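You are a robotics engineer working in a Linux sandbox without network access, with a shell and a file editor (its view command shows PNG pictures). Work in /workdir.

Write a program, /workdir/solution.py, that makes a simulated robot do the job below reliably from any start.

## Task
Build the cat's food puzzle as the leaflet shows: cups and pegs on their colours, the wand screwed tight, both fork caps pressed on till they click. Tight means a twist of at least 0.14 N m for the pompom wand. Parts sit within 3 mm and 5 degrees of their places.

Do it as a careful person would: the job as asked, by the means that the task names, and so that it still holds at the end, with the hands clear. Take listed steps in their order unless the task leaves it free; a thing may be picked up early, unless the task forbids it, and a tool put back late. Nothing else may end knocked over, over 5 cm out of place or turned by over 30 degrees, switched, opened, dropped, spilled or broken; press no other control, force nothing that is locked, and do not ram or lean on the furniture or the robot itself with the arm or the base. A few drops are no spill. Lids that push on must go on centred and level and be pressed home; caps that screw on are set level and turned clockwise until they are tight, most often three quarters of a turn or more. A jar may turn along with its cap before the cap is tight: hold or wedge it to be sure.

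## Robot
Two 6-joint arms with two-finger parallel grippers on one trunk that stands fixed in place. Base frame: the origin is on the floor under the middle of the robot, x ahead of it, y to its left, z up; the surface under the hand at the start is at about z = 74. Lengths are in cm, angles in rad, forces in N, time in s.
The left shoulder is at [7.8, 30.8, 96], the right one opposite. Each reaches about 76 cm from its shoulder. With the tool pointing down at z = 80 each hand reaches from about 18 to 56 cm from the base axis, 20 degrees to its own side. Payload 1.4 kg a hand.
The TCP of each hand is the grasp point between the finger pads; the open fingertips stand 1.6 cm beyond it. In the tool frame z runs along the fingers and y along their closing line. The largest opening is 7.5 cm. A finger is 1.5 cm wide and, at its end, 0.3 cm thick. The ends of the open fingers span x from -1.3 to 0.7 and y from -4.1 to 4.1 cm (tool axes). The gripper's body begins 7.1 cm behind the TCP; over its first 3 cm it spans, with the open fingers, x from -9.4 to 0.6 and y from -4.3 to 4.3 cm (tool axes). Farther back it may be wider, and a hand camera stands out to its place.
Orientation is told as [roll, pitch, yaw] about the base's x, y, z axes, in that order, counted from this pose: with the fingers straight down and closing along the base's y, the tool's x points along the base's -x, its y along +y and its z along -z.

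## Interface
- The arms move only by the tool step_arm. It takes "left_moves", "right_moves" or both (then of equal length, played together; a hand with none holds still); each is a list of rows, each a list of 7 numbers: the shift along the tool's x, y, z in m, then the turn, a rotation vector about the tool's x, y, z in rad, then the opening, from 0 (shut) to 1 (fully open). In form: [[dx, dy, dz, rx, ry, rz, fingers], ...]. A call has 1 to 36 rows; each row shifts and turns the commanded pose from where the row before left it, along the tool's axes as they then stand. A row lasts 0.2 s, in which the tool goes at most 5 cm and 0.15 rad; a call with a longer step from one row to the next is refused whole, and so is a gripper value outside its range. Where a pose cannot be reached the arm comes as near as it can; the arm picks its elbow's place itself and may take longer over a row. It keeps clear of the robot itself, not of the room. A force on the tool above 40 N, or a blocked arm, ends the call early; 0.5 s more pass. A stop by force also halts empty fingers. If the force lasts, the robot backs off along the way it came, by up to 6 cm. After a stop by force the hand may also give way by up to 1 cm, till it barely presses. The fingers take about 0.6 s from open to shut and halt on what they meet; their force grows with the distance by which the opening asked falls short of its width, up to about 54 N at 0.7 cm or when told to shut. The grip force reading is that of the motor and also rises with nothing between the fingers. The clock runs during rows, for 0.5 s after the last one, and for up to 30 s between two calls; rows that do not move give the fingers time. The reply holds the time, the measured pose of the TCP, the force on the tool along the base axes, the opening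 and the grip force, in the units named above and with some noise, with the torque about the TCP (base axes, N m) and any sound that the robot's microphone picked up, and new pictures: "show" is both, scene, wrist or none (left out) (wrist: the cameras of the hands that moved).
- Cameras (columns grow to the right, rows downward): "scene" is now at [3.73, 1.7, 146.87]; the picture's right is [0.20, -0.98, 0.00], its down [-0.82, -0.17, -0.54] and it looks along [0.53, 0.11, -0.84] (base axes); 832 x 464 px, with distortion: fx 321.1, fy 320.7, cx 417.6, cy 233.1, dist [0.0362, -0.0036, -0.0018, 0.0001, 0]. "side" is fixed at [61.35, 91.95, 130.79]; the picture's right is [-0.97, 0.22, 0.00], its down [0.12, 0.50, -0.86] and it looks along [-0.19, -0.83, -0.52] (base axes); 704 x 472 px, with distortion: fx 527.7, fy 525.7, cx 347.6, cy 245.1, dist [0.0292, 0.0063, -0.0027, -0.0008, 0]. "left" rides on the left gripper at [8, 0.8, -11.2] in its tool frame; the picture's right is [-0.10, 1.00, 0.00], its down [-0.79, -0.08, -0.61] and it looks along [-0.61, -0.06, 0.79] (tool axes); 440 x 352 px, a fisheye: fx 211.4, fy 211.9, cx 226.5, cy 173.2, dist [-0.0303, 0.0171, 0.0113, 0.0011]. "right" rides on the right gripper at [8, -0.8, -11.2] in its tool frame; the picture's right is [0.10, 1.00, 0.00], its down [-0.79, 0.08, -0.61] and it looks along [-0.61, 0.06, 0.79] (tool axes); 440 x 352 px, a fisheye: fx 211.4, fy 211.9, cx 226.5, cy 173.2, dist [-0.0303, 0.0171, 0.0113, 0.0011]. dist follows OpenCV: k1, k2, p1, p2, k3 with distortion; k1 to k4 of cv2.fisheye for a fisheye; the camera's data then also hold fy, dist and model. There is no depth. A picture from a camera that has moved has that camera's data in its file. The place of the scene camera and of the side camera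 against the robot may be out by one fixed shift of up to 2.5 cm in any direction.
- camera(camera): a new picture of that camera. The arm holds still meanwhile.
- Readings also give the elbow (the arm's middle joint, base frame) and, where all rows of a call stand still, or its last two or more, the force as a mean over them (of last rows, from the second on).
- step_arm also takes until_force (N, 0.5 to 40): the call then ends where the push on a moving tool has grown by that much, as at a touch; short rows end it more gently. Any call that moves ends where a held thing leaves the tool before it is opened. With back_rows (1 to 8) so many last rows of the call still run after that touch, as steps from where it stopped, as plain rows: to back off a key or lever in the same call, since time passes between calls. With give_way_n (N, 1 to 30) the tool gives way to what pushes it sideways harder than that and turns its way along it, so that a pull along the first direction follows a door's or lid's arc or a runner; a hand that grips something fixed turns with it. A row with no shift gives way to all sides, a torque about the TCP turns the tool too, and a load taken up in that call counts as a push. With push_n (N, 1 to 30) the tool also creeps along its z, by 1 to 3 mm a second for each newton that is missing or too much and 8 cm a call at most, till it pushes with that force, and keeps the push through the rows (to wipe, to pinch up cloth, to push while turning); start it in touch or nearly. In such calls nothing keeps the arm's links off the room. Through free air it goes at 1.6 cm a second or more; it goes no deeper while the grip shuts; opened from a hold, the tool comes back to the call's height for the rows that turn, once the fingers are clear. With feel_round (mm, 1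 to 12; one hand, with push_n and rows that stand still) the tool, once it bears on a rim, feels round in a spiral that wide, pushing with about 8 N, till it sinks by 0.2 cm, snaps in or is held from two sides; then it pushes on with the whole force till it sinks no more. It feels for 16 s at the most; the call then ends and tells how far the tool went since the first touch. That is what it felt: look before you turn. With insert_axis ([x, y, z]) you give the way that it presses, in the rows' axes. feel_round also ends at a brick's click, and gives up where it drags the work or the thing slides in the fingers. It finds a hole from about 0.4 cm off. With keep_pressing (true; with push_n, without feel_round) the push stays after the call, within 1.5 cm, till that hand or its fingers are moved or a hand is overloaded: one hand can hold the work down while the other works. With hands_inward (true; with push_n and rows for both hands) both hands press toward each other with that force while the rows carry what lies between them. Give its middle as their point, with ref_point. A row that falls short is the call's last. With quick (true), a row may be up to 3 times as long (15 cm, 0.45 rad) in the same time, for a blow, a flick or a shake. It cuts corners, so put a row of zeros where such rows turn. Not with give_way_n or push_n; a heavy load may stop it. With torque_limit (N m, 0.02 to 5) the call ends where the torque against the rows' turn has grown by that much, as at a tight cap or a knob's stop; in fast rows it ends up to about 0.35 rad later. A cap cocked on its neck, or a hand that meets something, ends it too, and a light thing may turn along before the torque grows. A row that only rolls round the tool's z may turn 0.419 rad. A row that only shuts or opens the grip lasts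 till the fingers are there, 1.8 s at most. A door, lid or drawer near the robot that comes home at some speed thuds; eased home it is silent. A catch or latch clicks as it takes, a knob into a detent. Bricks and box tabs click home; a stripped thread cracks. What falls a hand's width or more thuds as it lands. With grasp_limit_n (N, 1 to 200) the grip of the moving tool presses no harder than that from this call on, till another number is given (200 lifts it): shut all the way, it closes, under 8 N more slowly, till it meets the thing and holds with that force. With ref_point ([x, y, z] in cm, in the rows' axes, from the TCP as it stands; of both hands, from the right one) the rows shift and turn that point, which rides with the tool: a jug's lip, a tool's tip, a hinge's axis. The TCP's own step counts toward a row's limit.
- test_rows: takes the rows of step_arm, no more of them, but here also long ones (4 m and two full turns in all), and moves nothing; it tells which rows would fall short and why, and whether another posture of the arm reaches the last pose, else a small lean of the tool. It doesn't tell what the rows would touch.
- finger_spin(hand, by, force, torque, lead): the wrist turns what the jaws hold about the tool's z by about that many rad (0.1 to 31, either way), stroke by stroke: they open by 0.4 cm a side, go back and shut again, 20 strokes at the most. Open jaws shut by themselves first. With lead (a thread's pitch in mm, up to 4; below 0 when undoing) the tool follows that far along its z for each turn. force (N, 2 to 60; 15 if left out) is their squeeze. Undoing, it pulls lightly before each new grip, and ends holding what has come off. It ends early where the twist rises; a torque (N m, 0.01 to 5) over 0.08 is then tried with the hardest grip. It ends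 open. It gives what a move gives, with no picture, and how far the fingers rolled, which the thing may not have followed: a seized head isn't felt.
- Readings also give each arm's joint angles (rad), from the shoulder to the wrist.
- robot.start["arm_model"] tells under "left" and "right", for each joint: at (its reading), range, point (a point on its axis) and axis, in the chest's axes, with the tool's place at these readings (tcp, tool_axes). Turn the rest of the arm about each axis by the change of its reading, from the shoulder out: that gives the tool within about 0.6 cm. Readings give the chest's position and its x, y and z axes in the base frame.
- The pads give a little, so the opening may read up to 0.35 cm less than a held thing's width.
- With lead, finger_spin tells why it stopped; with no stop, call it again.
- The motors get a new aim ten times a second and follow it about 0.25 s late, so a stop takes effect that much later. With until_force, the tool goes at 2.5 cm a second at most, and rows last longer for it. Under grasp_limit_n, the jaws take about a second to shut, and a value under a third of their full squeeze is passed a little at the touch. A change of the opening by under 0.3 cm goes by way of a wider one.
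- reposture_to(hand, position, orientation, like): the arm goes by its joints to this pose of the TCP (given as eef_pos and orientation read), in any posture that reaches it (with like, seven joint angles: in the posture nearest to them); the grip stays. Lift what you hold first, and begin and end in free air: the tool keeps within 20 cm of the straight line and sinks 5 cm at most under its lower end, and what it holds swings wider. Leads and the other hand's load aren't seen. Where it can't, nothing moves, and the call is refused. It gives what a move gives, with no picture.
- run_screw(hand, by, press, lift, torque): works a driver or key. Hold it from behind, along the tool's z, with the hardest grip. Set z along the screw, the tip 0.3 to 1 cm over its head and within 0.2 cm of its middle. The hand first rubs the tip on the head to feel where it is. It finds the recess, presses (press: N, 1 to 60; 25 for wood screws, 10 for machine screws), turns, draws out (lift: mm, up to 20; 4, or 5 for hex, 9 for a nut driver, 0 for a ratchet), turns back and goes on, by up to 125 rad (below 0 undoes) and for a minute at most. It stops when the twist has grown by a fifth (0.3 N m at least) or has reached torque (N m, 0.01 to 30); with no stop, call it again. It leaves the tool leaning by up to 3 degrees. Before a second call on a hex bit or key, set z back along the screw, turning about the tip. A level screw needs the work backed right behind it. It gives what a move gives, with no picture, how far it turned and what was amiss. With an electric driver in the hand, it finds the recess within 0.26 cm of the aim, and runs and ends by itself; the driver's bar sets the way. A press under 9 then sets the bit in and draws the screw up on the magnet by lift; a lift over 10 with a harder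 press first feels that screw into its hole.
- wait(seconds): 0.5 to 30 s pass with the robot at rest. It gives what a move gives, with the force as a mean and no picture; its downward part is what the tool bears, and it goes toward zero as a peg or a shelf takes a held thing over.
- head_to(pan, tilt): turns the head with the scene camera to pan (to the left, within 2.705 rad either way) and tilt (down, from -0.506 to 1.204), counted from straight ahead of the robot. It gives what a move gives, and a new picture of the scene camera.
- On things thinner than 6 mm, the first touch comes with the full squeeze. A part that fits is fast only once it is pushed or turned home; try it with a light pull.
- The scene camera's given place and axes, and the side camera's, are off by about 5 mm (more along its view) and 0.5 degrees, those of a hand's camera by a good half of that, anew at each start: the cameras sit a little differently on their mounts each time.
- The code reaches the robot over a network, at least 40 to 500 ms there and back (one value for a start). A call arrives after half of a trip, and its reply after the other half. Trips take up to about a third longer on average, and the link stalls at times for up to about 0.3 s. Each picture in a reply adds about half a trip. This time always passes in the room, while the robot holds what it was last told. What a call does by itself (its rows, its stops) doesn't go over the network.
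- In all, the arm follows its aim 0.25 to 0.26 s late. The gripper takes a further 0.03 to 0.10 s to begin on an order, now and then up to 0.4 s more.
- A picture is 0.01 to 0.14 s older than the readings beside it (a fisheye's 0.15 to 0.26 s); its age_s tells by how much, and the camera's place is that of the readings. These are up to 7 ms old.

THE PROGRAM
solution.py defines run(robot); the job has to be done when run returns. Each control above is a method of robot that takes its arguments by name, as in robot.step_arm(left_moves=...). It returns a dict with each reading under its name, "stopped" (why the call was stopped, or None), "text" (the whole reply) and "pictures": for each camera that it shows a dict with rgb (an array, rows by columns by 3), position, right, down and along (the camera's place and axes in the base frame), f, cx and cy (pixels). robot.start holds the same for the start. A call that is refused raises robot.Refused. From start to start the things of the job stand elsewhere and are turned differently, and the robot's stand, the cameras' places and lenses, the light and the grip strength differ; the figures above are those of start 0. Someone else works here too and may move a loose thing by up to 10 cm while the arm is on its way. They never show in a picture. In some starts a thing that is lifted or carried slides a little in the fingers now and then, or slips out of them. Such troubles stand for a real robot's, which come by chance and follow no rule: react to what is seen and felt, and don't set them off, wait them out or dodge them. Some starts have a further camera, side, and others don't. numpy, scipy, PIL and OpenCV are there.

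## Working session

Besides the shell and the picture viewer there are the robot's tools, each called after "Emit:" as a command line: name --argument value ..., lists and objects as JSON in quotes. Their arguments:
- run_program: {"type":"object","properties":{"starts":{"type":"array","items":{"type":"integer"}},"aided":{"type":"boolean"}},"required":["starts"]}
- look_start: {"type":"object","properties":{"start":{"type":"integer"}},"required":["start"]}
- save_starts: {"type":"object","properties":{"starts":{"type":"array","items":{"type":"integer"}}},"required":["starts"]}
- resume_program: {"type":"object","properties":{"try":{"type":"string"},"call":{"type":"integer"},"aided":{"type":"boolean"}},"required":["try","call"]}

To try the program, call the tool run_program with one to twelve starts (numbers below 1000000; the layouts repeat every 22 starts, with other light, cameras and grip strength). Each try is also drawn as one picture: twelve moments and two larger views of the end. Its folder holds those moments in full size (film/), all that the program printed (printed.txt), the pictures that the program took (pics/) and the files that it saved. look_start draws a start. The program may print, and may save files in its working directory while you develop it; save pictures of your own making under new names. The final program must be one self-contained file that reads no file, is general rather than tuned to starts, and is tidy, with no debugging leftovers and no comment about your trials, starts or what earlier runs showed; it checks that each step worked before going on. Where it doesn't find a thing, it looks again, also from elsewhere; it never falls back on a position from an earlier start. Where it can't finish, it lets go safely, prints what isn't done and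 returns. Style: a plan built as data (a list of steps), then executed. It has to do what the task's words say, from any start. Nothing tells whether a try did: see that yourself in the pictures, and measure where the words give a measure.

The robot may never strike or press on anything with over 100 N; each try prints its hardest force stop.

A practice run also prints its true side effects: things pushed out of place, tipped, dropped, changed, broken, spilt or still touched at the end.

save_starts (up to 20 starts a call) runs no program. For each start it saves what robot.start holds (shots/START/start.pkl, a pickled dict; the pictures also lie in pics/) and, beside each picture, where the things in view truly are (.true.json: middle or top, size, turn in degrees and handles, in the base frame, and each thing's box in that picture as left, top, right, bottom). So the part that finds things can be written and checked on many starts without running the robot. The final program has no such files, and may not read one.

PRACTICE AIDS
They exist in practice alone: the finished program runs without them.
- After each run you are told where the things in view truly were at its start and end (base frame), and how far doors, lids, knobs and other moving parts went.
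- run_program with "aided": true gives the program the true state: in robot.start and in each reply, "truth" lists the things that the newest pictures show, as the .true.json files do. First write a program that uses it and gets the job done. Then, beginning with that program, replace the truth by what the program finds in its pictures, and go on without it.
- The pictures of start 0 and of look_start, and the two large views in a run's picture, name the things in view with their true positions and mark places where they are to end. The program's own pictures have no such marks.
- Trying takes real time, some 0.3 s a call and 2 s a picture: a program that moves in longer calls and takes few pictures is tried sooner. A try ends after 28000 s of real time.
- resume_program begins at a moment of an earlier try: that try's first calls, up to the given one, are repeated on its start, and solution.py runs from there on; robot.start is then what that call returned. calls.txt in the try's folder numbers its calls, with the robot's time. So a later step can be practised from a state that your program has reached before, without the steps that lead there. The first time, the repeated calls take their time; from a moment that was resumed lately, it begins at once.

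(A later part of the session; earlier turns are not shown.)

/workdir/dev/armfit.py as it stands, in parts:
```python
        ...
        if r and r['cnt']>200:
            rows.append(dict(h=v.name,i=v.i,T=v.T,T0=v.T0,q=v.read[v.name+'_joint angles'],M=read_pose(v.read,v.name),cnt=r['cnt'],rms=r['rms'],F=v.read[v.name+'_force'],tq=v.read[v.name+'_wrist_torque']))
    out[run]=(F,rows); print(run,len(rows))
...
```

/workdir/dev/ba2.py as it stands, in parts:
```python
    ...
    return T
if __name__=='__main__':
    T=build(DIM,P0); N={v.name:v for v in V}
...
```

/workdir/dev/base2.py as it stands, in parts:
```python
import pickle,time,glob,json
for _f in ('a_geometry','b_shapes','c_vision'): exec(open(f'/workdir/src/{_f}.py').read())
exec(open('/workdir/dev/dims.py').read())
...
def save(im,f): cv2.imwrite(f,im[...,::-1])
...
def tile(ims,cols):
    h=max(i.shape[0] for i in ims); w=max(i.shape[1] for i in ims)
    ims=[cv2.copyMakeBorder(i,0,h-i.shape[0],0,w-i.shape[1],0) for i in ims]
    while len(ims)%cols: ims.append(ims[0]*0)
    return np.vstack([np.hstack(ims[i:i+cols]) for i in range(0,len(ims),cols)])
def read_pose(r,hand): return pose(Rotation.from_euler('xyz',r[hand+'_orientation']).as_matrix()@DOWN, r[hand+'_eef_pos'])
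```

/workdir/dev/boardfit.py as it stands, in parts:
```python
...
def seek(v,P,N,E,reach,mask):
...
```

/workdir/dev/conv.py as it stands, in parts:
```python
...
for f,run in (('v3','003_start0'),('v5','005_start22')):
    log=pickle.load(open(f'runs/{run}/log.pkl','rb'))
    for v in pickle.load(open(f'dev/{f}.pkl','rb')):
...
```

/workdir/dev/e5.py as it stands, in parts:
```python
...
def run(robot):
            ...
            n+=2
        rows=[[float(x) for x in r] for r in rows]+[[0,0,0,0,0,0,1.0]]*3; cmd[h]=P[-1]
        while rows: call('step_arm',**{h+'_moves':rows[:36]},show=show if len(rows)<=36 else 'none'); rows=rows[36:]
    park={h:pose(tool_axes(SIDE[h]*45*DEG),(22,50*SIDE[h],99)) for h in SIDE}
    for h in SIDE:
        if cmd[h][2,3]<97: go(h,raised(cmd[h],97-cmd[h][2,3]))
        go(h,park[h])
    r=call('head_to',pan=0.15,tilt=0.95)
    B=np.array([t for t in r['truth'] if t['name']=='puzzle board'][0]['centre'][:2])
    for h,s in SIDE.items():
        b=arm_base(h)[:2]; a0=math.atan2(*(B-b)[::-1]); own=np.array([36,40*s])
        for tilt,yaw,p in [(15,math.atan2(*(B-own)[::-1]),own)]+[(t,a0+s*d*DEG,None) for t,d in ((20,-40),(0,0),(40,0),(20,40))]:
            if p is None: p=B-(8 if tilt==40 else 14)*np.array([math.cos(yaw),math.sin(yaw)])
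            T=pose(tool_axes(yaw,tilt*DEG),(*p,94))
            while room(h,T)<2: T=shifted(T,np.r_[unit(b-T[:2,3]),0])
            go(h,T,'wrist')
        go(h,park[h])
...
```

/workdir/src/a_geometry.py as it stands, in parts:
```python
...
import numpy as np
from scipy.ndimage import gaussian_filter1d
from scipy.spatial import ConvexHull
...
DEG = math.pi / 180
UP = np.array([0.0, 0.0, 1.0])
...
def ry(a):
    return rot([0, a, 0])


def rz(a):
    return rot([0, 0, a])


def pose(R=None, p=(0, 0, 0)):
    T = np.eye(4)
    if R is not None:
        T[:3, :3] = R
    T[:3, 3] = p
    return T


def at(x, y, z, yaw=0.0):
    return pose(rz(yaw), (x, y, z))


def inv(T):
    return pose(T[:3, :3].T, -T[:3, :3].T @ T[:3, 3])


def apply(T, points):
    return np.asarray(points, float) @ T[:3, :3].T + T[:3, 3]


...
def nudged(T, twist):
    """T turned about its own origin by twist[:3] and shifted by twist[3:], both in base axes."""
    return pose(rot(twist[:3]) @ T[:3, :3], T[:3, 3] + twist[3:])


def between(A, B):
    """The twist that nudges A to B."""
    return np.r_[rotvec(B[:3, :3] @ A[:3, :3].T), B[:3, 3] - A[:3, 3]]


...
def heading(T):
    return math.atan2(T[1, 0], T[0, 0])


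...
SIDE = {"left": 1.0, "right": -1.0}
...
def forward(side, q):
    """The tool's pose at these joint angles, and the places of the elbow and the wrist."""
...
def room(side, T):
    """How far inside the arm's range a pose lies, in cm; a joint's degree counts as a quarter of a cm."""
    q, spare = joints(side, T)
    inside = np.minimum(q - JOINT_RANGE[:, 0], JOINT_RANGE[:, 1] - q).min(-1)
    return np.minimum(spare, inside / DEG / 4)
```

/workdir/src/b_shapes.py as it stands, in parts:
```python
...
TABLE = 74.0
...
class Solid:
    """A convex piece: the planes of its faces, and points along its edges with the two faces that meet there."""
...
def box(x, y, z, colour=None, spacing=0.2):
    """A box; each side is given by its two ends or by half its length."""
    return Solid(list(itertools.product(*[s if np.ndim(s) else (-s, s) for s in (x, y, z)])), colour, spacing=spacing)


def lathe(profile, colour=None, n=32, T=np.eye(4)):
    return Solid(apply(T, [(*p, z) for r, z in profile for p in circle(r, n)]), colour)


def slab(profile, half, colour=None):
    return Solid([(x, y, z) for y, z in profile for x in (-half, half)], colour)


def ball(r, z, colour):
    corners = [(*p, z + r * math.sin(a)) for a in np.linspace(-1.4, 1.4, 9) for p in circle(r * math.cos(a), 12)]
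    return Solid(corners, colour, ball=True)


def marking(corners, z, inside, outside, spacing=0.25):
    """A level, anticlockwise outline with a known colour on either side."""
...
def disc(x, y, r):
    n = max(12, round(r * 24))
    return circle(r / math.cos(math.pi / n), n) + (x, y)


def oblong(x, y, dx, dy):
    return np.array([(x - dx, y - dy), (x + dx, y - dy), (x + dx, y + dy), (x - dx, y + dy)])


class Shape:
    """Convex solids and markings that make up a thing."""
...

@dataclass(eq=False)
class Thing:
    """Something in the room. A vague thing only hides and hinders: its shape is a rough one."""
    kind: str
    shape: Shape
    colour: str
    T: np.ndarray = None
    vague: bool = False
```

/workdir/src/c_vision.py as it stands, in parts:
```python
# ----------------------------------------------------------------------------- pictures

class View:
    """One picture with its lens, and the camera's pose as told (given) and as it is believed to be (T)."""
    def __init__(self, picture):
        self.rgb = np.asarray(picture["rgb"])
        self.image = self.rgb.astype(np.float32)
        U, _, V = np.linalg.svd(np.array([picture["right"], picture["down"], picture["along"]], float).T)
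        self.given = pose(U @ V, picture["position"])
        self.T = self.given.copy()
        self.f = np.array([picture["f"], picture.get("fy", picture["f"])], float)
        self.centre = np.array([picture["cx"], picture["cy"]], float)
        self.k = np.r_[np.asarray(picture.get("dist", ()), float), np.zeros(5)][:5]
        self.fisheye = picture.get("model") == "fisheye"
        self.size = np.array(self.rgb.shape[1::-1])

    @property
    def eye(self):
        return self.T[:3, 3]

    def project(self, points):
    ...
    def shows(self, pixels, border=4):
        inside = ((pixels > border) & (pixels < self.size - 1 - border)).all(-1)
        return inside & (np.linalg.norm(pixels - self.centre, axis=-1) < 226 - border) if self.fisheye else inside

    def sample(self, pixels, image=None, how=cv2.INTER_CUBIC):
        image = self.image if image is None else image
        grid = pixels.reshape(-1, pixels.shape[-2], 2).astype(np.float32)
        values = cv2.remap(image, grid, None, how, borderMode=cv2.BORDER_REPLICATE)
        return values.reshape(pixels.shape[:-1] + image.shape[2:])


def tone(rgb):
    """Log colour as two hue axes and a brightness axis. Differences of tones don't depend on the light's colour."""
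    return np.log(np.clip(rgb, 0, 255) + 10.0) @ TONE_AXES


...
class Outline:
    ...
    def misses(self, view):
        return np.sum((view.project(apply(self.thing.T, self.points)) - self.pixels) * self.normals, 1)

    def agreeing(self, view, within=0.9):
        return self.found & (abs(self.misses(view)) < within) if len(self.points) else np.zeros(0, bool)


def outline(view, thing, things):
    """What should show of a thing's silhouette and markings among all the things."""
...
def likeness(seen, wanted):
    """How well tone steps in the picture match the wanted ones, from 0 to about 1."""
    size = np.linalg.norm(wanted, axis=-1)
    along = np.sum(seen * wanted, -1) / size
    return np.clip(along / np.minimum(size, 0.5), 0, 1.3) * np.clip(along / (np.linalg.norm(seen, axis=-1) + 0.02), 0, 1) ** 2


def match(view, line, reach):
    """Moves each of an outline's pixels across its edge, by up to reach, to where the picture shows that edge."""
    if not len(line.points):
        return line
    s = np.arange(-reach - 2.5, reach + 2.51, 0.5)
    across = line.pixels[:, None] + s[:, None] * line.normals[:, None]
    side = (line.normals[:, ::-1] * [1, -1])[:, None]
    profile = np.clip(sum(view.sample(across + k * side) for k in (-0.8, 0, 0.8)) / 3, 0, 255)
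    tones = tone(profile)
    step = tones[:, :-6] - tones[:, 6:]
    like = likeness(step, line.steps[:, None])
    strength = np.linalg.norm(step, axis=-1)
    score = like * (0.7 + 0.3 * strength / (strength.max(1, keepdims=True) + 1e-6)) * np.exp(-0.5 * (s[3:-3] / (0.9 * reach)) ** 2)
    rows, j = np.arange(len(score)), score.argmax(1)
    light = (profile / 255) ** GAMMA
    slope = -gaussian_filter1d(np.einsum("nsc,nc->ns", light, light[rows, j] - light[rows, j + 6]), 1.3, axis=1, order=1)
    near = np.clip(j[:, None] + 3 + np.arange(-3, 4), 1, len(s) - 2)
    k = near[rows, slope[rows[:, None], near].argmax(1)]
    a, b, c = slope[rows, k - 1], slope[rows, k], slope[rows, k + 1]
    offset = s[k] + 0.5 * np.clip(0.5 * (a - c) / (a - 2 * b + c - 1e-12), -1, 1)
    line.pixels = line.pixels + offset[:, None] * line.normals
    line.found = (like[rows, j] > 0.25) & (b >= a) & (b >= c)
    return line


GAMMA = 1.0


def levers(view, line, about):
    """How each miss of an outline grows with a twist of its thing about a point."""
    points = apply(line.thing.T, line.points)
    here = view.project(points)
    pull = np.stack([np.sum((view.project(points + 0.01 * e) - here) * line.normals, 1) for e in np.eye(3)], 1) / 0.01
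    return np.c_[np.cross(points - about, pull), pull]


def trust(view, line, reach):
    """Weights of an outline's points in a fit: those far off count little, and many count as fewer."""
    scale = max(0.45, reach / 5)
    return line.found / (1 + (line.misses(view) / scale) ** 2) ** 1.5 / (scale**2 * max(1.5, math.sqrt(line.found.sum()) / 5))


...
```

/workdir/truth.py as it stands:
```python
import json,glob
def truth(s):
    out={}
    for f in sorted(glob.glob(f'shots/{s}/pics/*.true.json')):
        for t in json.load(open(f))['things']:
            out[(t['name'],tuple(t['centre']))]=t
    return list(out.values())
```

```bash
cd /workdir; python3 - <<'E'
s=open('src/b_shapes.py').read()
i=s.index('@dataclass(eq=False)')
s=s[:i]+'''@dataclass(eq=False)
class Thing:
    """Something in the room. A vague thing only hides and hinders: its shape is a rough one.

    A thing with a carrier (the board or the holder) stands at the pose local on it and moves with it."""
    kind: str
    shape: Shape
    colour: str
    T: np.ndarray = None
    vague: bool = False
    carrier: "Thing" = None
    local: np.ndarray = None

    @property
    def middle(self):
        return apply(self.T, self.shape.middle)

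    def put(self, T, carrier=None):
        self.T, self.carrier, self.local = T, carrier, None if carrier is None else inv(carrier.T) @ T


BOARD_TOP, HOLDER_TOP = 2.4, 1.6
STUD = (1.6, 0.0)
FORK_SLOTS = [(-13.6, 5.0), (-2.6, 5.0)]
FENCE_SLOTS = [(6.6, -4.8), (10.2, -4.8), (13.8, -4.8)]
PEG_HOLES = {"green": [(7.0, 3.6), (11.4, 3.6)], "orange": [(4.8, 8.0), (9.2, 8.0), (13.6, 8.0)]}
CUP_WELLS = {"red": (-12.2, -6.6), "yellow": (-6.2, -6.6), "blue": (-0.2, -6.6)}
HOLDER_PLACES = {
    "fence": [at(u, -5, 0.4) for u in (-9.5, -5.5, -1.5)],
    "fork": [at(u, -5, 0.4) for u in (3.5, 8.5)],
    "tall peg": [at(u, v, 0.5) for u, v in ((-9.5, 3.5), (-0.3, 3.5), (-7.2, 8), (-4.9, 3.5), (-2.6, 8))],
    "wand": [at(7, 4.5, HOLDER_TOP)],
}


def board_shape():
    marks = [marking(disc(*p, 2.8), BOARD_TOP, colour + " ring", "wood") for colour, p in CUP_WELLS.items()]
    marks += [marking(oblong(*p, 0.51, 1.81), BOARD_TOP, "hole", "wood") for p in FORK_SLOTS]
    marks += [marking(oblong(*p, 0.32, 4.22), BOARD_TOP, "hole", "wood", 0.4) for p in FENCE_SLOTS]
    for colour, holes in PEG_HOLES.items():
        marks += [marking(disc(*p, r), BOARD_TOP, inside, "wood") for p in holes for r, inside in ((1.2, colour + " ring"), (0.46, "hole"))]
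    return Shape([box(16, 10.5, (0, BOARD_TOP), spacing=0.5)], marks)


def peg_shape(height):
    return Shape([lathe([(0.45, 0), (0.45, 1.1)], n=24), lathe([(0.8, 1.1), (0.8, height - 0.4), (0.45, height)])])


def finger_shape(s):
    cuts = [(1.4, -0.42, 0.25), (0.8, -1.0, 0.41), (-0.5, -2.06, 0.56), (-2.5, -3.1, 1.23), (-4.4, -5.8, 2.08)]
    rings = [[(x, s * y, z) for x in (back, 0.6) for y in (0, thick)] for z, back, thick in cuts]
    return Shape([Solid(a + b) for a, b in zip(rings, rings[1:])])


LEVEL_AXIS = pose(ry(math.pi / 2) @ rz(math.pi / 6))
SHAPES = {
    "board": board_shape(),
    "holder": Shape([box(12, 10.5, (0, HOLDER_TOP), spacing=0.4)],
                    [marking(disc(*T[:2, 3], 0.5), HOLDER_TOP, "pit", "dark") for T in HOLDER_PLACES["tall peg"][3:]]),
    "leaflet": Shape([Solid([(x, y, z) for y in (-21, 21) for x, z in ((0, 0), (15, 26), (19, 0))], spacing=0.7)]),
    "wand": Shape([lathe([(1.4, 0), (1.4, 0.95), (0.95, 1.4)], "black"), lathe([(0.45, 1.4), (0.45, 9.0)], n=24), ball(1.4, 10.2, "pink")]),
    "fork": Shape([box(0.5, 1.8, (0, 5.55))]
                  + [slab([(s * 1.8, 5), (s * 1.8, 7.4), (s * 0.85, 7.4), (s * 0.45, 7), (s * 0.45, 5)], 0.5) for s in (-1, 1)]),
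    "drum": Shape([lathe([(2.45, -4.2), (2.45, 4.2)], n=6, T=LEVEL_AXIS), lathe([(0.4, -5.9), (0.4, 5.9)], "steel", 16, LEVEL_AXIS)]),
    "cap": Shape([box(0.8, 2.1, (0, 1.4))]),
    "short peg": peg_shape(4.5),
    "tall peg": peg_shape(6.8),
    "fence": Shape([box(0.3, 4.2, (0, 3.7))]
                   + [slab([(max(y - 1.4, -4.2), 3.7), (min(y + 1.4, 4.2), 3.7), (y, 4.4)], 0.3) for y in (-4.2, -1.4, 1.4, 4.2)]),
    "cup": Shape([lathe([(1.95, 0), (2.05, 3.0)], n=48)]),
    "lid": Shape([lathe([(1.75, 0), (1.75, 0.75)]), lathe([(2.25, 0.75), (2.25, 1.0)], n=48),
                  lathe([(0.6, 1.0), (0.6, 2.4)], n=24), lathe([(0.75, 2.4), (0.75, 3.0)], n=24)]),
}
FINGERS = {s: finger_shape(s) for s in (-1, 1)}
PALM = Shape([box((-9.4, 0.7), 7.2, (-9.5, -4.3)), box((-7.3, -1.5), 2.9, (-20, -9))])


def gripper(tool, width, vague=True):
    """The fingers and the palm, as things that show in the hand's own camera."""
    return [Thing("finger", FINGERS[s], "robot", tool @ at(0, s * width / 2, 0), vague) for s in (-1, 1)] + [Thing("palm", PALM, "robot", tool, True)]


'''
open('src/b_shapes.py','w').write(s)
s=open('src/c_vision.py').read()
s=s.replace('''GAMMA = 1.0


''','').replace("    light = (profile / 255) ** GAMMA\n","").replace('np.einsum("nsc,nc->ns", light, light[rows, j] - light[rows, j + 6])','np.einsum("nsc,nc->ns", profile, profile[rows, j] - profile[rows, j + 6])')
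s=s.replace('''        self.size = np.array(self.rgb.shape[1::-1])
''','''        self.size = np.array(self.rgb.shape[1::-1])
        self.tones = tone(cv2.GaussianBlur(self.image, (0, 0), 0.9)).astype(np.float32)
''')
s=s.replace('''def levers(view''','''def seek(view, line, about, spread, tries=1500, rounds=4):
    """Searches for the twist of a thing about a point that lays its outline best on the picture.

    The columns of spread are the twists it may take, each as long as is likely. Returns their weights and the score."""
    best, score = np.zeros(spread.shape[1]), 0.0
    if len(line.points) < 6:
        return best, score
    dice = np.random.default_rng(0)
    some = dice.permutation(len(line.points))[:150]
    points, normals, steps = apply(line.thing.T, line.points[some]) - about, line.normals[some], line.steps[some]
    for k in range(rounds):
        weights = np.vstack([best, best + dice.normal(size=(tries, len(best))) * 1.2 * 0.4**k])
        twists = weights @ spread.T
        pixels = view.project(about + points @ Rotation.from_rotvec(twists[:, :3]).as_matrix().transpose(0, 2, 1) + twists[:, None, 3:])
        gap = max(1.3, 2.6 - 0.5 * k)
        inside, outside = (view.sample(pixels + s * gap * normals, view.tones, cv2.INTER_LINEAR) for s in (-1, 1))
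        scores = (likeness(inside - outside, steps) * view.shows(pixels)).mean(1) - 0.003 * np.sum(weights**2, 1)
        best, score = weights[scores.argmax()], scores.max()
    return best, score


def levers(view''')
open('src/c_vision.py','w').write(s)
E
cat > src/d_world.py <<'E'
# ----------------------------------------------------------------------------- what is known


def sagged(q, errors):
    """True joint angles from read ones: each joint has an offset, and four of them give under the arm's weight."""
    forearm = q[1] + q[2] - math.pi / 2
    hand = math.cos(forearm + q[3]) * math.sin(q[4])
    load = [0, math.sin(q[1]) + 0.8 * math.cos(forearm) + 0.3 * hand, math.cos(forearm) + 0.4 * hand, hand,
            math.sin(forearm + q[3]) * math.cos(q[4]), 0]
    return q + errors[:6] + load * np.r_[0, errors[6:10], 0]


def slopes(function, x):
    """The twists of a pose for a unit change of each of its arguments."""
    here = function(x)
    return np.array([between(here, function(x + 1e-4 * e)) for e in np.eye(len(x))]).T / 1e-4


def level_freedom(shift, turn):
    return np.diag([0, 0, turn, shift, shift, 0.0])[:, 2:5]


class World:
    """The things on the table, and one joint estimate of the errors of arms and cameras and of the places of board and holder."""

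    SLOTS = {"left": slice(0, 16), "right": slice(16, 32), "head": slice(32, 38), "board": slice(38, 41), "holder": slice(41, 44)}

    def __init__(self):
        arm = [0.04] * 6 + [0.015] * 4 + [0.004] * 3 + [0.25] * 3
        self.x = np.zeros(44)
        self.cov = np.diag(np.r_[arm, arm, [0.01] * 3, [1.5] * 3, [0.1, 3, 3] * 2] ** 2)
        self.board, self.holder = Thing("board", SHAPES["board"], "wood"), Thing("holder", SHAPES["holder"], "dark")
        self.leaflet = Thing("leaflet", SHAPES["leaflet"], "paper")
        self.parts = []

    @property
    def bases(self):
        return [t for t in (self.board, self.holder) if t.T is not None]

    def things(self, without=()):
        return [t for t in (self.board, self.holder, self.leaflet, *self.parts) if t.T is not None and t not in without]

    def arrange(self):
        for base in self.bases:
            yaw, x, y = self.x[self.SLOTS[base.kind]]
            base.T = at(x, y, TABLE, yaw)
        for part in self.parts:
            if part.carrier is not None:
                part.T = part.carrier.T @ part.local

    def loosen(self, base, shift, turn, T=None):
        """Allows for the board or the holder having moved by about so much, or to about T."""
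        slot = self.SLOTS[base.kind]
        self.cov[slot, slot] += np.diag([turn, shift, shift]) ** 2
        if T is not None:
            self.x[slot], base.T = (heading(T), T[0, 3], T[1, 3]), T
            self.arrange()

    def errors(self, source, x=None):
        return (self.x if x is None else x)[self.SLOTS[source]]

    def absorb(self, view, camera, wobble, anchors, things, search=False):
        """Updates the estimate from the edges of the anchors in a picture, and sets the picture's pose.

        camera gives that pose from the estimate, and wobble is the covariance of what a single picture adds to it.
        Returns for each anchor how many points of its outline the picture bears out, and how many should show."""
        x0, n = self.x.copy(), len(self.x)
        cov = block_diag(self.cov, wobble)
        moves_camera = np.c_[slopes(camera, x0), np.eye(6)]
        z = np.zeros(n + 6)

        def place():
            self.x = x0 + z[:n]
            self.arrange()
            view.T = nudged(camera(self.x), z[n:])

        def moves(thing):
            """The twist of a thing against the camera, about the camera, for a change of each unknown."""
            twists = -moves_camera
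            if thing.kind in self.SLOTS:
                twists[2:5, self.SLOTS[thing.kind]] += np.eye(3)
                twists[3:, self.SLOTS[thing.kind].start] += np.cross(UP, view.eye - thing.T[:3, 3])
            return twists

        place()
        if search:
            line = max((outline(view, t, things) for t in anchors), key=lambda line: len(line.points) * (1 + (line.thing is self.board)))
            M = moves(line.thing)
            spread = np.linalg.cholesky(M @ cov @ M.T)
            z = cov @ M.T @ np.linalg.solve(spread.T, seek(view, line, view.eye, spread)[0])
            place()
        prior = H = np.linalg.inv(cov)
        for reach in (5, 3, 2):
            lines = [match(view, outline(view, t, things), reach) for t in anchors]
            for _ in range(3):
                H, g = prior.copy(), prior @ z
                for line in lines:
                    if line.found.sum() > 8:
                        J, w = levers(view, line, view.eye) @ moves(line.thing), trust(view, line, reach)
                        H += J.T @ (J * w[:, None])
                        g += J.T @ (w * line.misses(view))
                z = z - np.linalg.solve(H, g)
                place()
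        counts = [(int(line.agreeing(view).sum()), len(line.points)) for line in lines]
        if all(good > 0.3 * shown for good, shown in counts if shown > 60):
            self.cov = np.linalg.inv(H)[:n, :n]
        else:
            z = np.zeros(n + 6)
            place()
        return counts


E
sed -i 's/^from scipy.ndimage import gaussian_filter1d/from scipy.linalg import block_diag\nfrom scipy.ndimage import gaussian_filter1d/' src/a_geometry.py
sed -i "s/('a_geometry','b_shapes','c_vision')/('a_geometry','b_shapes','c_vision','d_world')/" dev/base2.py
cat > dev/t1.py <<'E'
exec(open('/workdir/dev/base2.py').read())
def mount0(side):
    s=SIDE[side]; U,_,V=np.linalg.svd(np.array([[-0.098*s,-0.787,-0.609],[0.995,-0.077*s,-0.06*s],[0,-0.612,0.791]])); return pose(U@V,(8,0.8*s,-11.1))
def calibrate(run,verbose=True):
    L=pickle.load(open(f'runs/{run}/log.pkl','rb')); W=World(); out=[]
    hv=[r for n,k,r in L if n=='head_to'][0]; tr=hv['truth']; b=[t for t in tr if t['name']=='puzzle board'][0]; f=[t for t in tr if t['name']=='wavy fence'][0]
    W.loosen(W.board,0,0,at(*b['centre'][:2],TABLE,b['yaw']*DEG)); W.loosen(W.holder,0,0,at(*f['centre'][:2],TABLE,f['yaw']*DEG)@at(9.5,5,0))
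    for k,c in (('fence','teal'),('fork','fork'),('tall peg','orange'),('wand','fork')):
        for T in HOLDER_PLACES[k][:3]:
            p=Thing(k,SHAPES[k],c); p.put(W.holder.T@T,W.holder); W.parts.append(p)
    W.cov[38:,38:]=np.diag([.01,.5,.5]*2)**2
    v=View(hv['pictures']['scene']); head=v; t0=time.time()
    c=W.absorb(v,lambda x:nudged(v.given,W.errors('head',x)),np.diag([3e-4]*3+[.03]*3)**2,W.bases,W.things(),True)
    if verbose: print('head',c,W.errors('head'),round(time.time()-t0,2))
    for n,k,r in L[1:]:
        for h,p in (r.get('pictures') or {}).items():
            if h not in SIDE: continue
            v=View(p); q=np.delete(r[h+'_joint angles'],2); rest=inv(forward(h,q)[0])@read_pose(r,h); t0=time.time()
            tool=lambda x:forward(h,sagged(q,W.errors(h,x)))[0]@rest
            mount=lambda x:nudged(mount0(h),W.errors(h,x)[10:])
            J=slopes(lambda q:forward(h,q)[0]@mount0(h),q); wob=J@np.diag(np.array([.1,.05,.05,.06,.08,.08])*DEG)**2@J.T+np.diag([5e-4]*3+[.03]*3)**2
            pred=tool(W.x)@mount(W.x); T=tool(W.x); G=gripper(T,7.5,False)
            cf=W.absorb(v,lambda x:T@mount(x),np.diag([2e-4]*3+[.01]*3)**2,G[:2],W.things()+G,True)
            G=gripper(tool(W.x),7.5); 
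            c=W.absorb(v,lambda x:tool(x)@mount(x),wob,W.bases,W.things()+G,True)
            u=np.array([57.3]*3+[1]*3)
            if verbose: print(h,cf,c,'innov',between(pred,v.T)*u,'wob',(between(tool(W.x)@mount(W.x),v.T)*u).round(2),round(time.time()-t0,2))
            out.append(v)
    if verbose:
      for h in SIDE: print(h,np.degrees(W.errors(h)[:13]).round(1),W.errors(h)[13:])
      print(W.x[38:],b['centre'],b['yaw']*DEG)
    return W,head,out,tr
if __name__=='__main__':
    np.set_printoptions(precision=2)
    for s in (0,5): calibrate(f'007_start{s}')
E
export OMP_NUM_THREADS=1 OPENBLAS_NUM_THREADS=1; python3 dev/t1.py
```

```text
head [(412, 483), (156, 157)] [-0.   -0.    0.01  0.99 -0.41 -2.36] 0.6
left [(47, 51), (46, 53)] [(49, 58), (0, 0)] innov [ 4.06 -1.49 -1.7   0.02  0.61  2.34] wob [ 0.  0. -0. -0.  0.  0.] 0.82
left [(39, 51), (42, 54)] [(530, 613), (33, 41)] innov [-1.59  0.61 -0.94  1.01 -1.3  -2.54] wob [-0.04 -0.02 -0.04  0.01 -0.04 -0.01] 0.79
left [(39, 52), (46, 53)] [(322, 374), (47, 47)] innov [-0.03 -0.31 -0.28  0.27 -0.08 -0.2 ] wob [ 0.   -0.02 -0.05  0.   -0.04 -0.03] 0.91
left [(47, 52), (41, 54)] [(460, 529), (92, 96)] innov [ 0.1  -0.1  -0.24 -0.39  0.12 -0.16] wob [ 0.07 -0.01 -0.19 -0.04 -0.04 -0.01] 1.07
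left [(46, 52), (46, 54)] [(500, 595), (125, 125)] innov [ 0.14  0.11 -0.04 -0.04 -0.04 -0.1 ] wob [ 0.1   0.1  -0.05 -0.05  0.01 -0.06] 1.04
right [(33, 53), (40, 46)] [(1, 6), (134, 137)] innov [ 0.31 -3.59  3.2   1.22 -0.38  0.4 ] wob [ 0. -0.  0.  0. -0. -0.] 0.96
right [(45, 53), (40, 48)] [(543, 626), (19, 19)] innov [-0.71  0.29  0.1   0.33 -0.23 -0.51] wob [-0.06 -0.07  0.02  0.03 -0.01 -0.  ] 0.99
right [(45, 53), (42, 47)] [(245, 278), (125, 135)] innov [ 0.05 -0.03 -0.18  0.03 -0.06 -0.1 ] wob [-0.03  0.02 -0.1   0.02 -0.02 -0.03] 0.93
right [(42, 52), (43, 48)] [(502, 517), (7, 7)] innov [-0.82  0.34  0.03 -0.13 -0.38 -0.13] wob [-0.18 -0.05  0.05  0.01 -0.05 -0.03] 0.74
right [(37, 51), (43, 47)] [(476, 546), (116, 116)] innov [ 0.05  0.01 -0.01 -0.06  0.14 -0.12] wob [ 0.02  0.05 -0.04 -0.04  0.05 -0.05] 0.82
left [ 1.1  0.6 -0.6 -2.3  1.8 -1.6 -0.1  0.1  0.4 -0.5 -0.3 -0.1 -0. ] [0.01 0.23 0.28]
right [-0.7 -1.4  0.2 -2.4 -1.3 -4.6  1.   0.4  0.3 -0.9  0.2  0.1  0.2] [-0.   -0.12 -0.46]
[ -1.48  53.18   5.61  -1.61  49.73 -25.72] [52.2, 6.0, 75.6] -1.4660765716752369
head [(442, 491), (168, 168)] [ 0.   -0.   -0.    0.31 -0.53 -0.37] 0.5
left [(40, 48), (44, 55)] [(211, 237), (14, 14)] innov [-0.31  0.49  1.85 -0.63  0.13  0.54] wob [-0.  0.  0. -0.  0.  0.] 0.9
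left [(40, 49), (47, 55)] [(445, 559), (53, 55)] innov [-0.05  0.02 -0.65  0.63 -0.02 -0.36] wob [ 0.02 -0.04 -0.17  0.04 -0.07 -0.01] 0.88
left [(41, 48), (45, 54)] [(338, 347), (143, 144)] innov [ 0.21 -0.38 -0.1   0.01  0.1  -0.08] wob [ 0.02 -0.06 -0.05  0.02  0.01 -0.01] 1.04
left [(44, 49), (47, 56)] [(534, 572), (80, 81)] innov [-0.26 -0.04 -0.24 -0.31 -0.27 -0.28] wob [ 0.01  0.05 -0.19 -0.03 -0.07 -0.04] 1.05
left [(41, 48), (44, 56)] [(526, 575), (79, 79)] innov [ 0.06 -0.01 -0.05 -0.03 -0.02 -0.08] wob [ 0.04  0.04 -0.06 -0.02 -0.   -0.04] 1.07
right [(34, 47), (44, 49)] [(0, 0), (66, 66)] innov [ 0.9  -0.31 -0.78 -0.43  0.    0.41] wob [ 0. -0. -0. -0.  0. -0.] 0.76
right [(42, 48), (44, 49)] [(451, 534), (62, 69)] innov [-0.52  0.54  0.24  0.4  -0.34 -0.5 ] wob [-0.03 -0.03 -0.    0.01 -0.02 -0.01] 1.02
right [(38, 47), (32, 48)] [(66, 73), (171, 172)] innov [-0.08  0.19 -0.03  0.19 -0.07 -0.13] wob [-0.06  0.03 -0.04  0.04 -0.02 -0.05] 0.88
right [(44, 48), (42, 48)] [(529, 553), (0, 0)] innov [ 0.07 -0.1  -0.02 -0.11  0.01  0.04] wob [ 0.02 -0.03  0.01 -0.02 -0.01  0.03] 1.03
right [(44, 47), (44, 49)] [(404, 498), (139, 139)] innov [ 0.1  -0.11 -0.18 -0.01  0.05 -0.13] wob [ 0.02  0.05 -0.14  0.02  0.   -0.05] 1.02
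left [-0.3  0.4 -0.9 -0.   0.1  1.   0.1  0.8  0.3 -0.7 -0.  -0.2 -0. ] [ 0.04 -0.01 -0.33]
right [-0.6 -0.2  0.   0.1 -0.9 -0.   0.5 -0.3  0.6 -0.8 -0.1 -0.1  0.1] [ 0.16  0.26 -0.45]
[ -1.53  54.3   19.26  -1.59  42.94 -14.31] [54.2, 19.3, 75.6] -1.53588974175501
```

```bash
cd /workdir; cat > /tmp/c.py <<'E'
__name__='x'; exec(open('dev/t1.py').read())
np.set_printoptions(precision=2)
st={}; ims=[]
srcs=[[r for n,k,r in pickle.load(open(f'runs/007_start{s}/log.pkl','rb')) if n=='head_to'][0] for s in range(11)]
from truth import truth
for s in range(11,26):
    r=pickle.load(open(f'shots/{s}/start.pkl','rb')); r['truth']=truth(s); srcs.append(r)
for s,r in enumerate(srcs):
    tr=r['truth']; v=View(r['pictures']['scene']); W=World()
    b=[t for t in tr if t['name']=='puzzle board'][0]; f=max([t for t in tr if t['name']=='wavy fence'],key=lambda t:t['centre'][1])
    W.loosen(W.board,0,0,at(*b['centre'][:2],TABLE,b['yaw']*DEG)); W.loosen(W.holder,0,0,at(*f['centre'][:2],TABLE,f['yaw']*DEG)@at(9.5,5,0)); W.cov[38:,38:]=np.diag([.01,.05,.05]*2)**2
    c=W.absorb(v,lambda x:nudged(v.given,W.errors('head',x)),np.diag([3e-4]*3+[.03]*3)**2,W.bases,W.things(),True)
    G=np.stack(np.meshgrid(np.arange(28,76,2.),np.arange(-40,60,2.),[TABLE]),-1).reshape(-1,3); P=v.project(G); tab=np.median(v.sample(P[v.shows(P)],v.tones),0)
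    st.setdefault('table',[]).append(tab)
    for t in tr:
        k=t['name']; p=np.array(t['centre'])
        if k=='puzzle board': p=apply(W.board.T,[3,0,2.4]); st.setdefault('holder',[]).append(v.sample(v.project(apply(W.holder.T,[[2.5,1,1.6]])),v.tones)[0]-tab)
        c=v.sample(v.project(p[None]),v.tones)[0]-tab
        if k=='treat cup': k+=' '+('blue' if c[0]<-0.3 else 'red' if c[0]>0.7 else 'yellow')
        st.setdefault(k,[]).append(c)
    if s<6: ims.append(v.rgb[40:400,100:760])
for k,a in st.items(): a=np.array(a); print(k,len(a),np.percentile(a,[5,50,95],axis=0).T.round(2).tolist())
for k in ('wood','dark','red','yellow','blue','green','purple','black','white','teal','orange'): print(k,tone(np.array(COLOURS[k]))-tone(np.array(COLOURS['table'])))
save(tile(ims,2),'v/a.png')
E
export OMP_NUM_THREADS=1 OPENBLAS_NUM_THREADS=1; PYTHONPATH=. python3 /tmp/c.py
```

```text
Traceback (most recent call last):
  File "/tmp/c.py", line 1, in <module>
    __name__='x'; exec(open('dev/t1.py').read())
                  ~~~~^^^^^^^^^^^^^^^^^^^^^^^^^^
  File "<string>", line 1, in <module>
  File "<string>", line 2, in <module>
  File "<string>", line 9, in <module>
ModuleNotFoundError: No module named 'cv2'
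```

View /workdir/v/a.png

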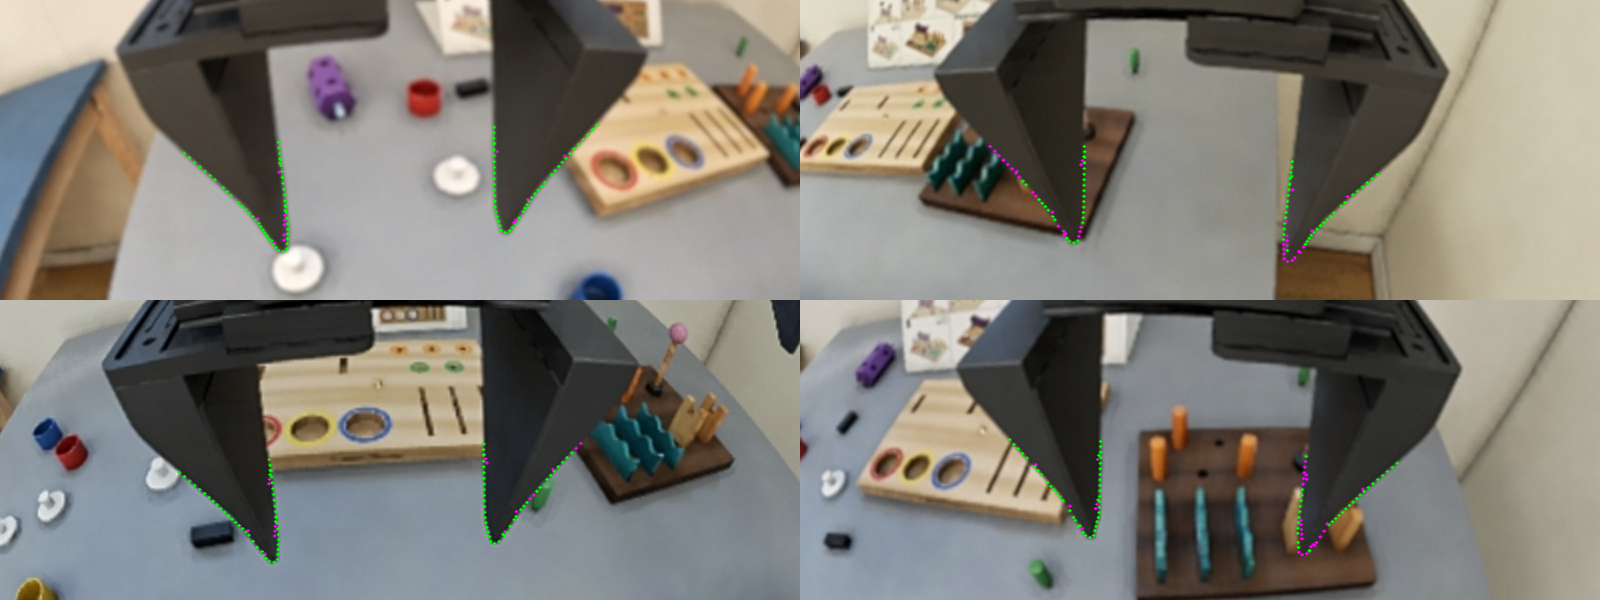

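View /workdir/v/a.png

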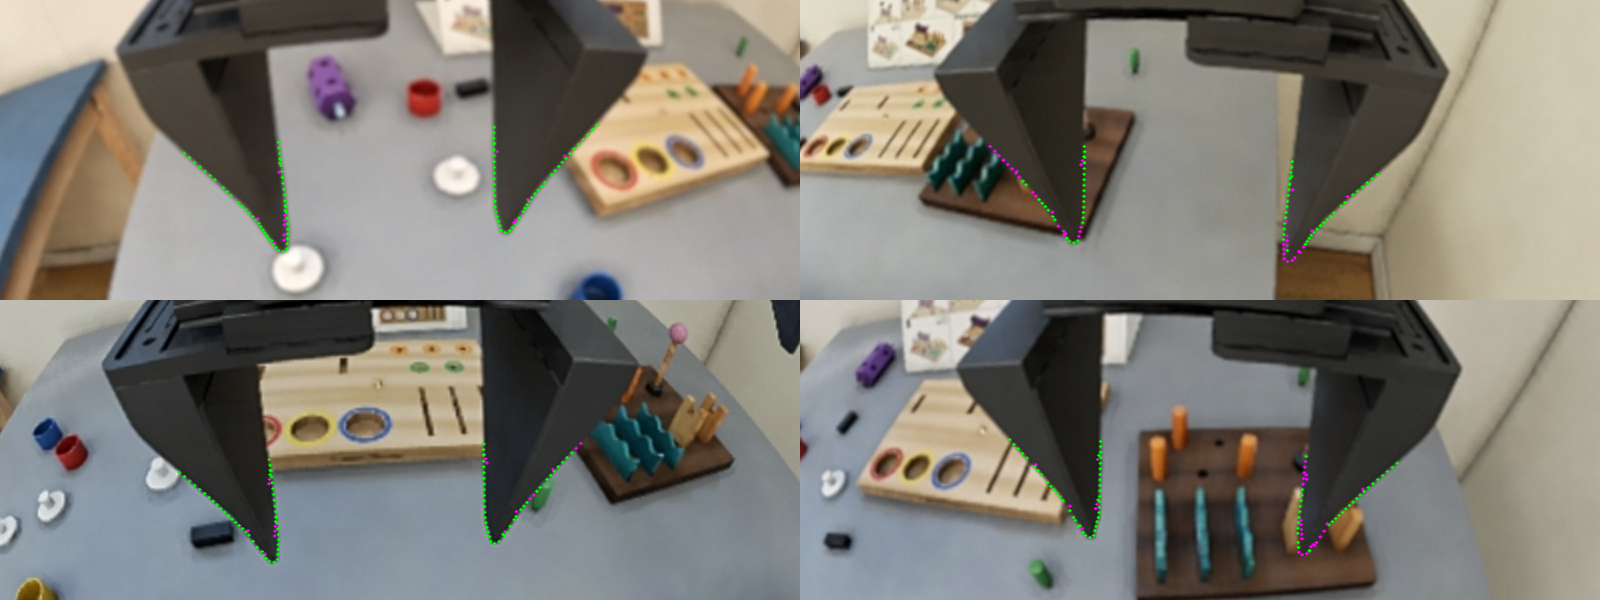

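```bash
cd /workdir; sed -i 's/carrier: "Thing" = None/carrier: object = None/' src/b_shapes.py; python3 /tmp/c.py
```

```text
table 26 [[-0.04, -0.01, 0.01], [-0.07, -0.0, 0.04], [3.9, 3.97, 4.05]]
holder 26 [[0.03, 0.23, 0.26], [0.06, 0.37, 0.44], [-0.83, -0.55, -0.44]]
puzzle board 26 [[0.07, 0.09, 0.11], [0.22, 0.25, 0.29], [0.09, 0.12, 0.16]]
treat cup red 25 [[0.92, 1.06, 1.19], [0.57, 0.71, 0.77], [-1.48, -1.3, -1.12]]
cup lid 78 [[-0.0, 0.01, 0.03], [-0.01, 0.03, 0.06], [0.09, 0.19, 0.34]]
treat cup yellow 27 [[0.15, 0.2, 0.23], [0.76, 1.29, 1.4], [-0.99, -0.75, -0.44]]
treat cup blue 26 [[-0.53, -0.47, -0.36], [-0.88, -0.79, -0.7], [-1.39, -1.18, -0.94]]
wavy fence 78 [[-0.81, -0.59, -0.27], [-0.5, -0.35, -0.13], [-1.19, -0.79, -0.3]]
tall peg 78 [[0.3, 0.38, 0.45], [0.67, 1.04, 1.14], [-0.47, -0.34, -0.24]]
short peg 52 [[-0.41, -0.37, -0.27], [0.14, 0.21, 0.26], [-0.57, -0.44, -0.25]]
drum fork 26 [[0.03, 0.17, 0.21], [0.08, 0.47, 0.53], [-0.41, -0.12, -0.03]]
wood [0.09 0.3  0.15]
dark [ 0.22  0.33 -0.61]
red [ 1.    0.74 -0.68]
yellow [ 0.16  1.15 -0.28]
blue [-0.52 -0.79 -0.58]
green [-0.43  0.34 -0.51]
purple [ 0.46 -0.44 -0.44]
black [ 0.   -0.04 -0.96]
white [0.   0.03 0.31]
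teal [-0.66 -0.36 -0.51]
orange [ 0.42  1.1  -0.32]
```

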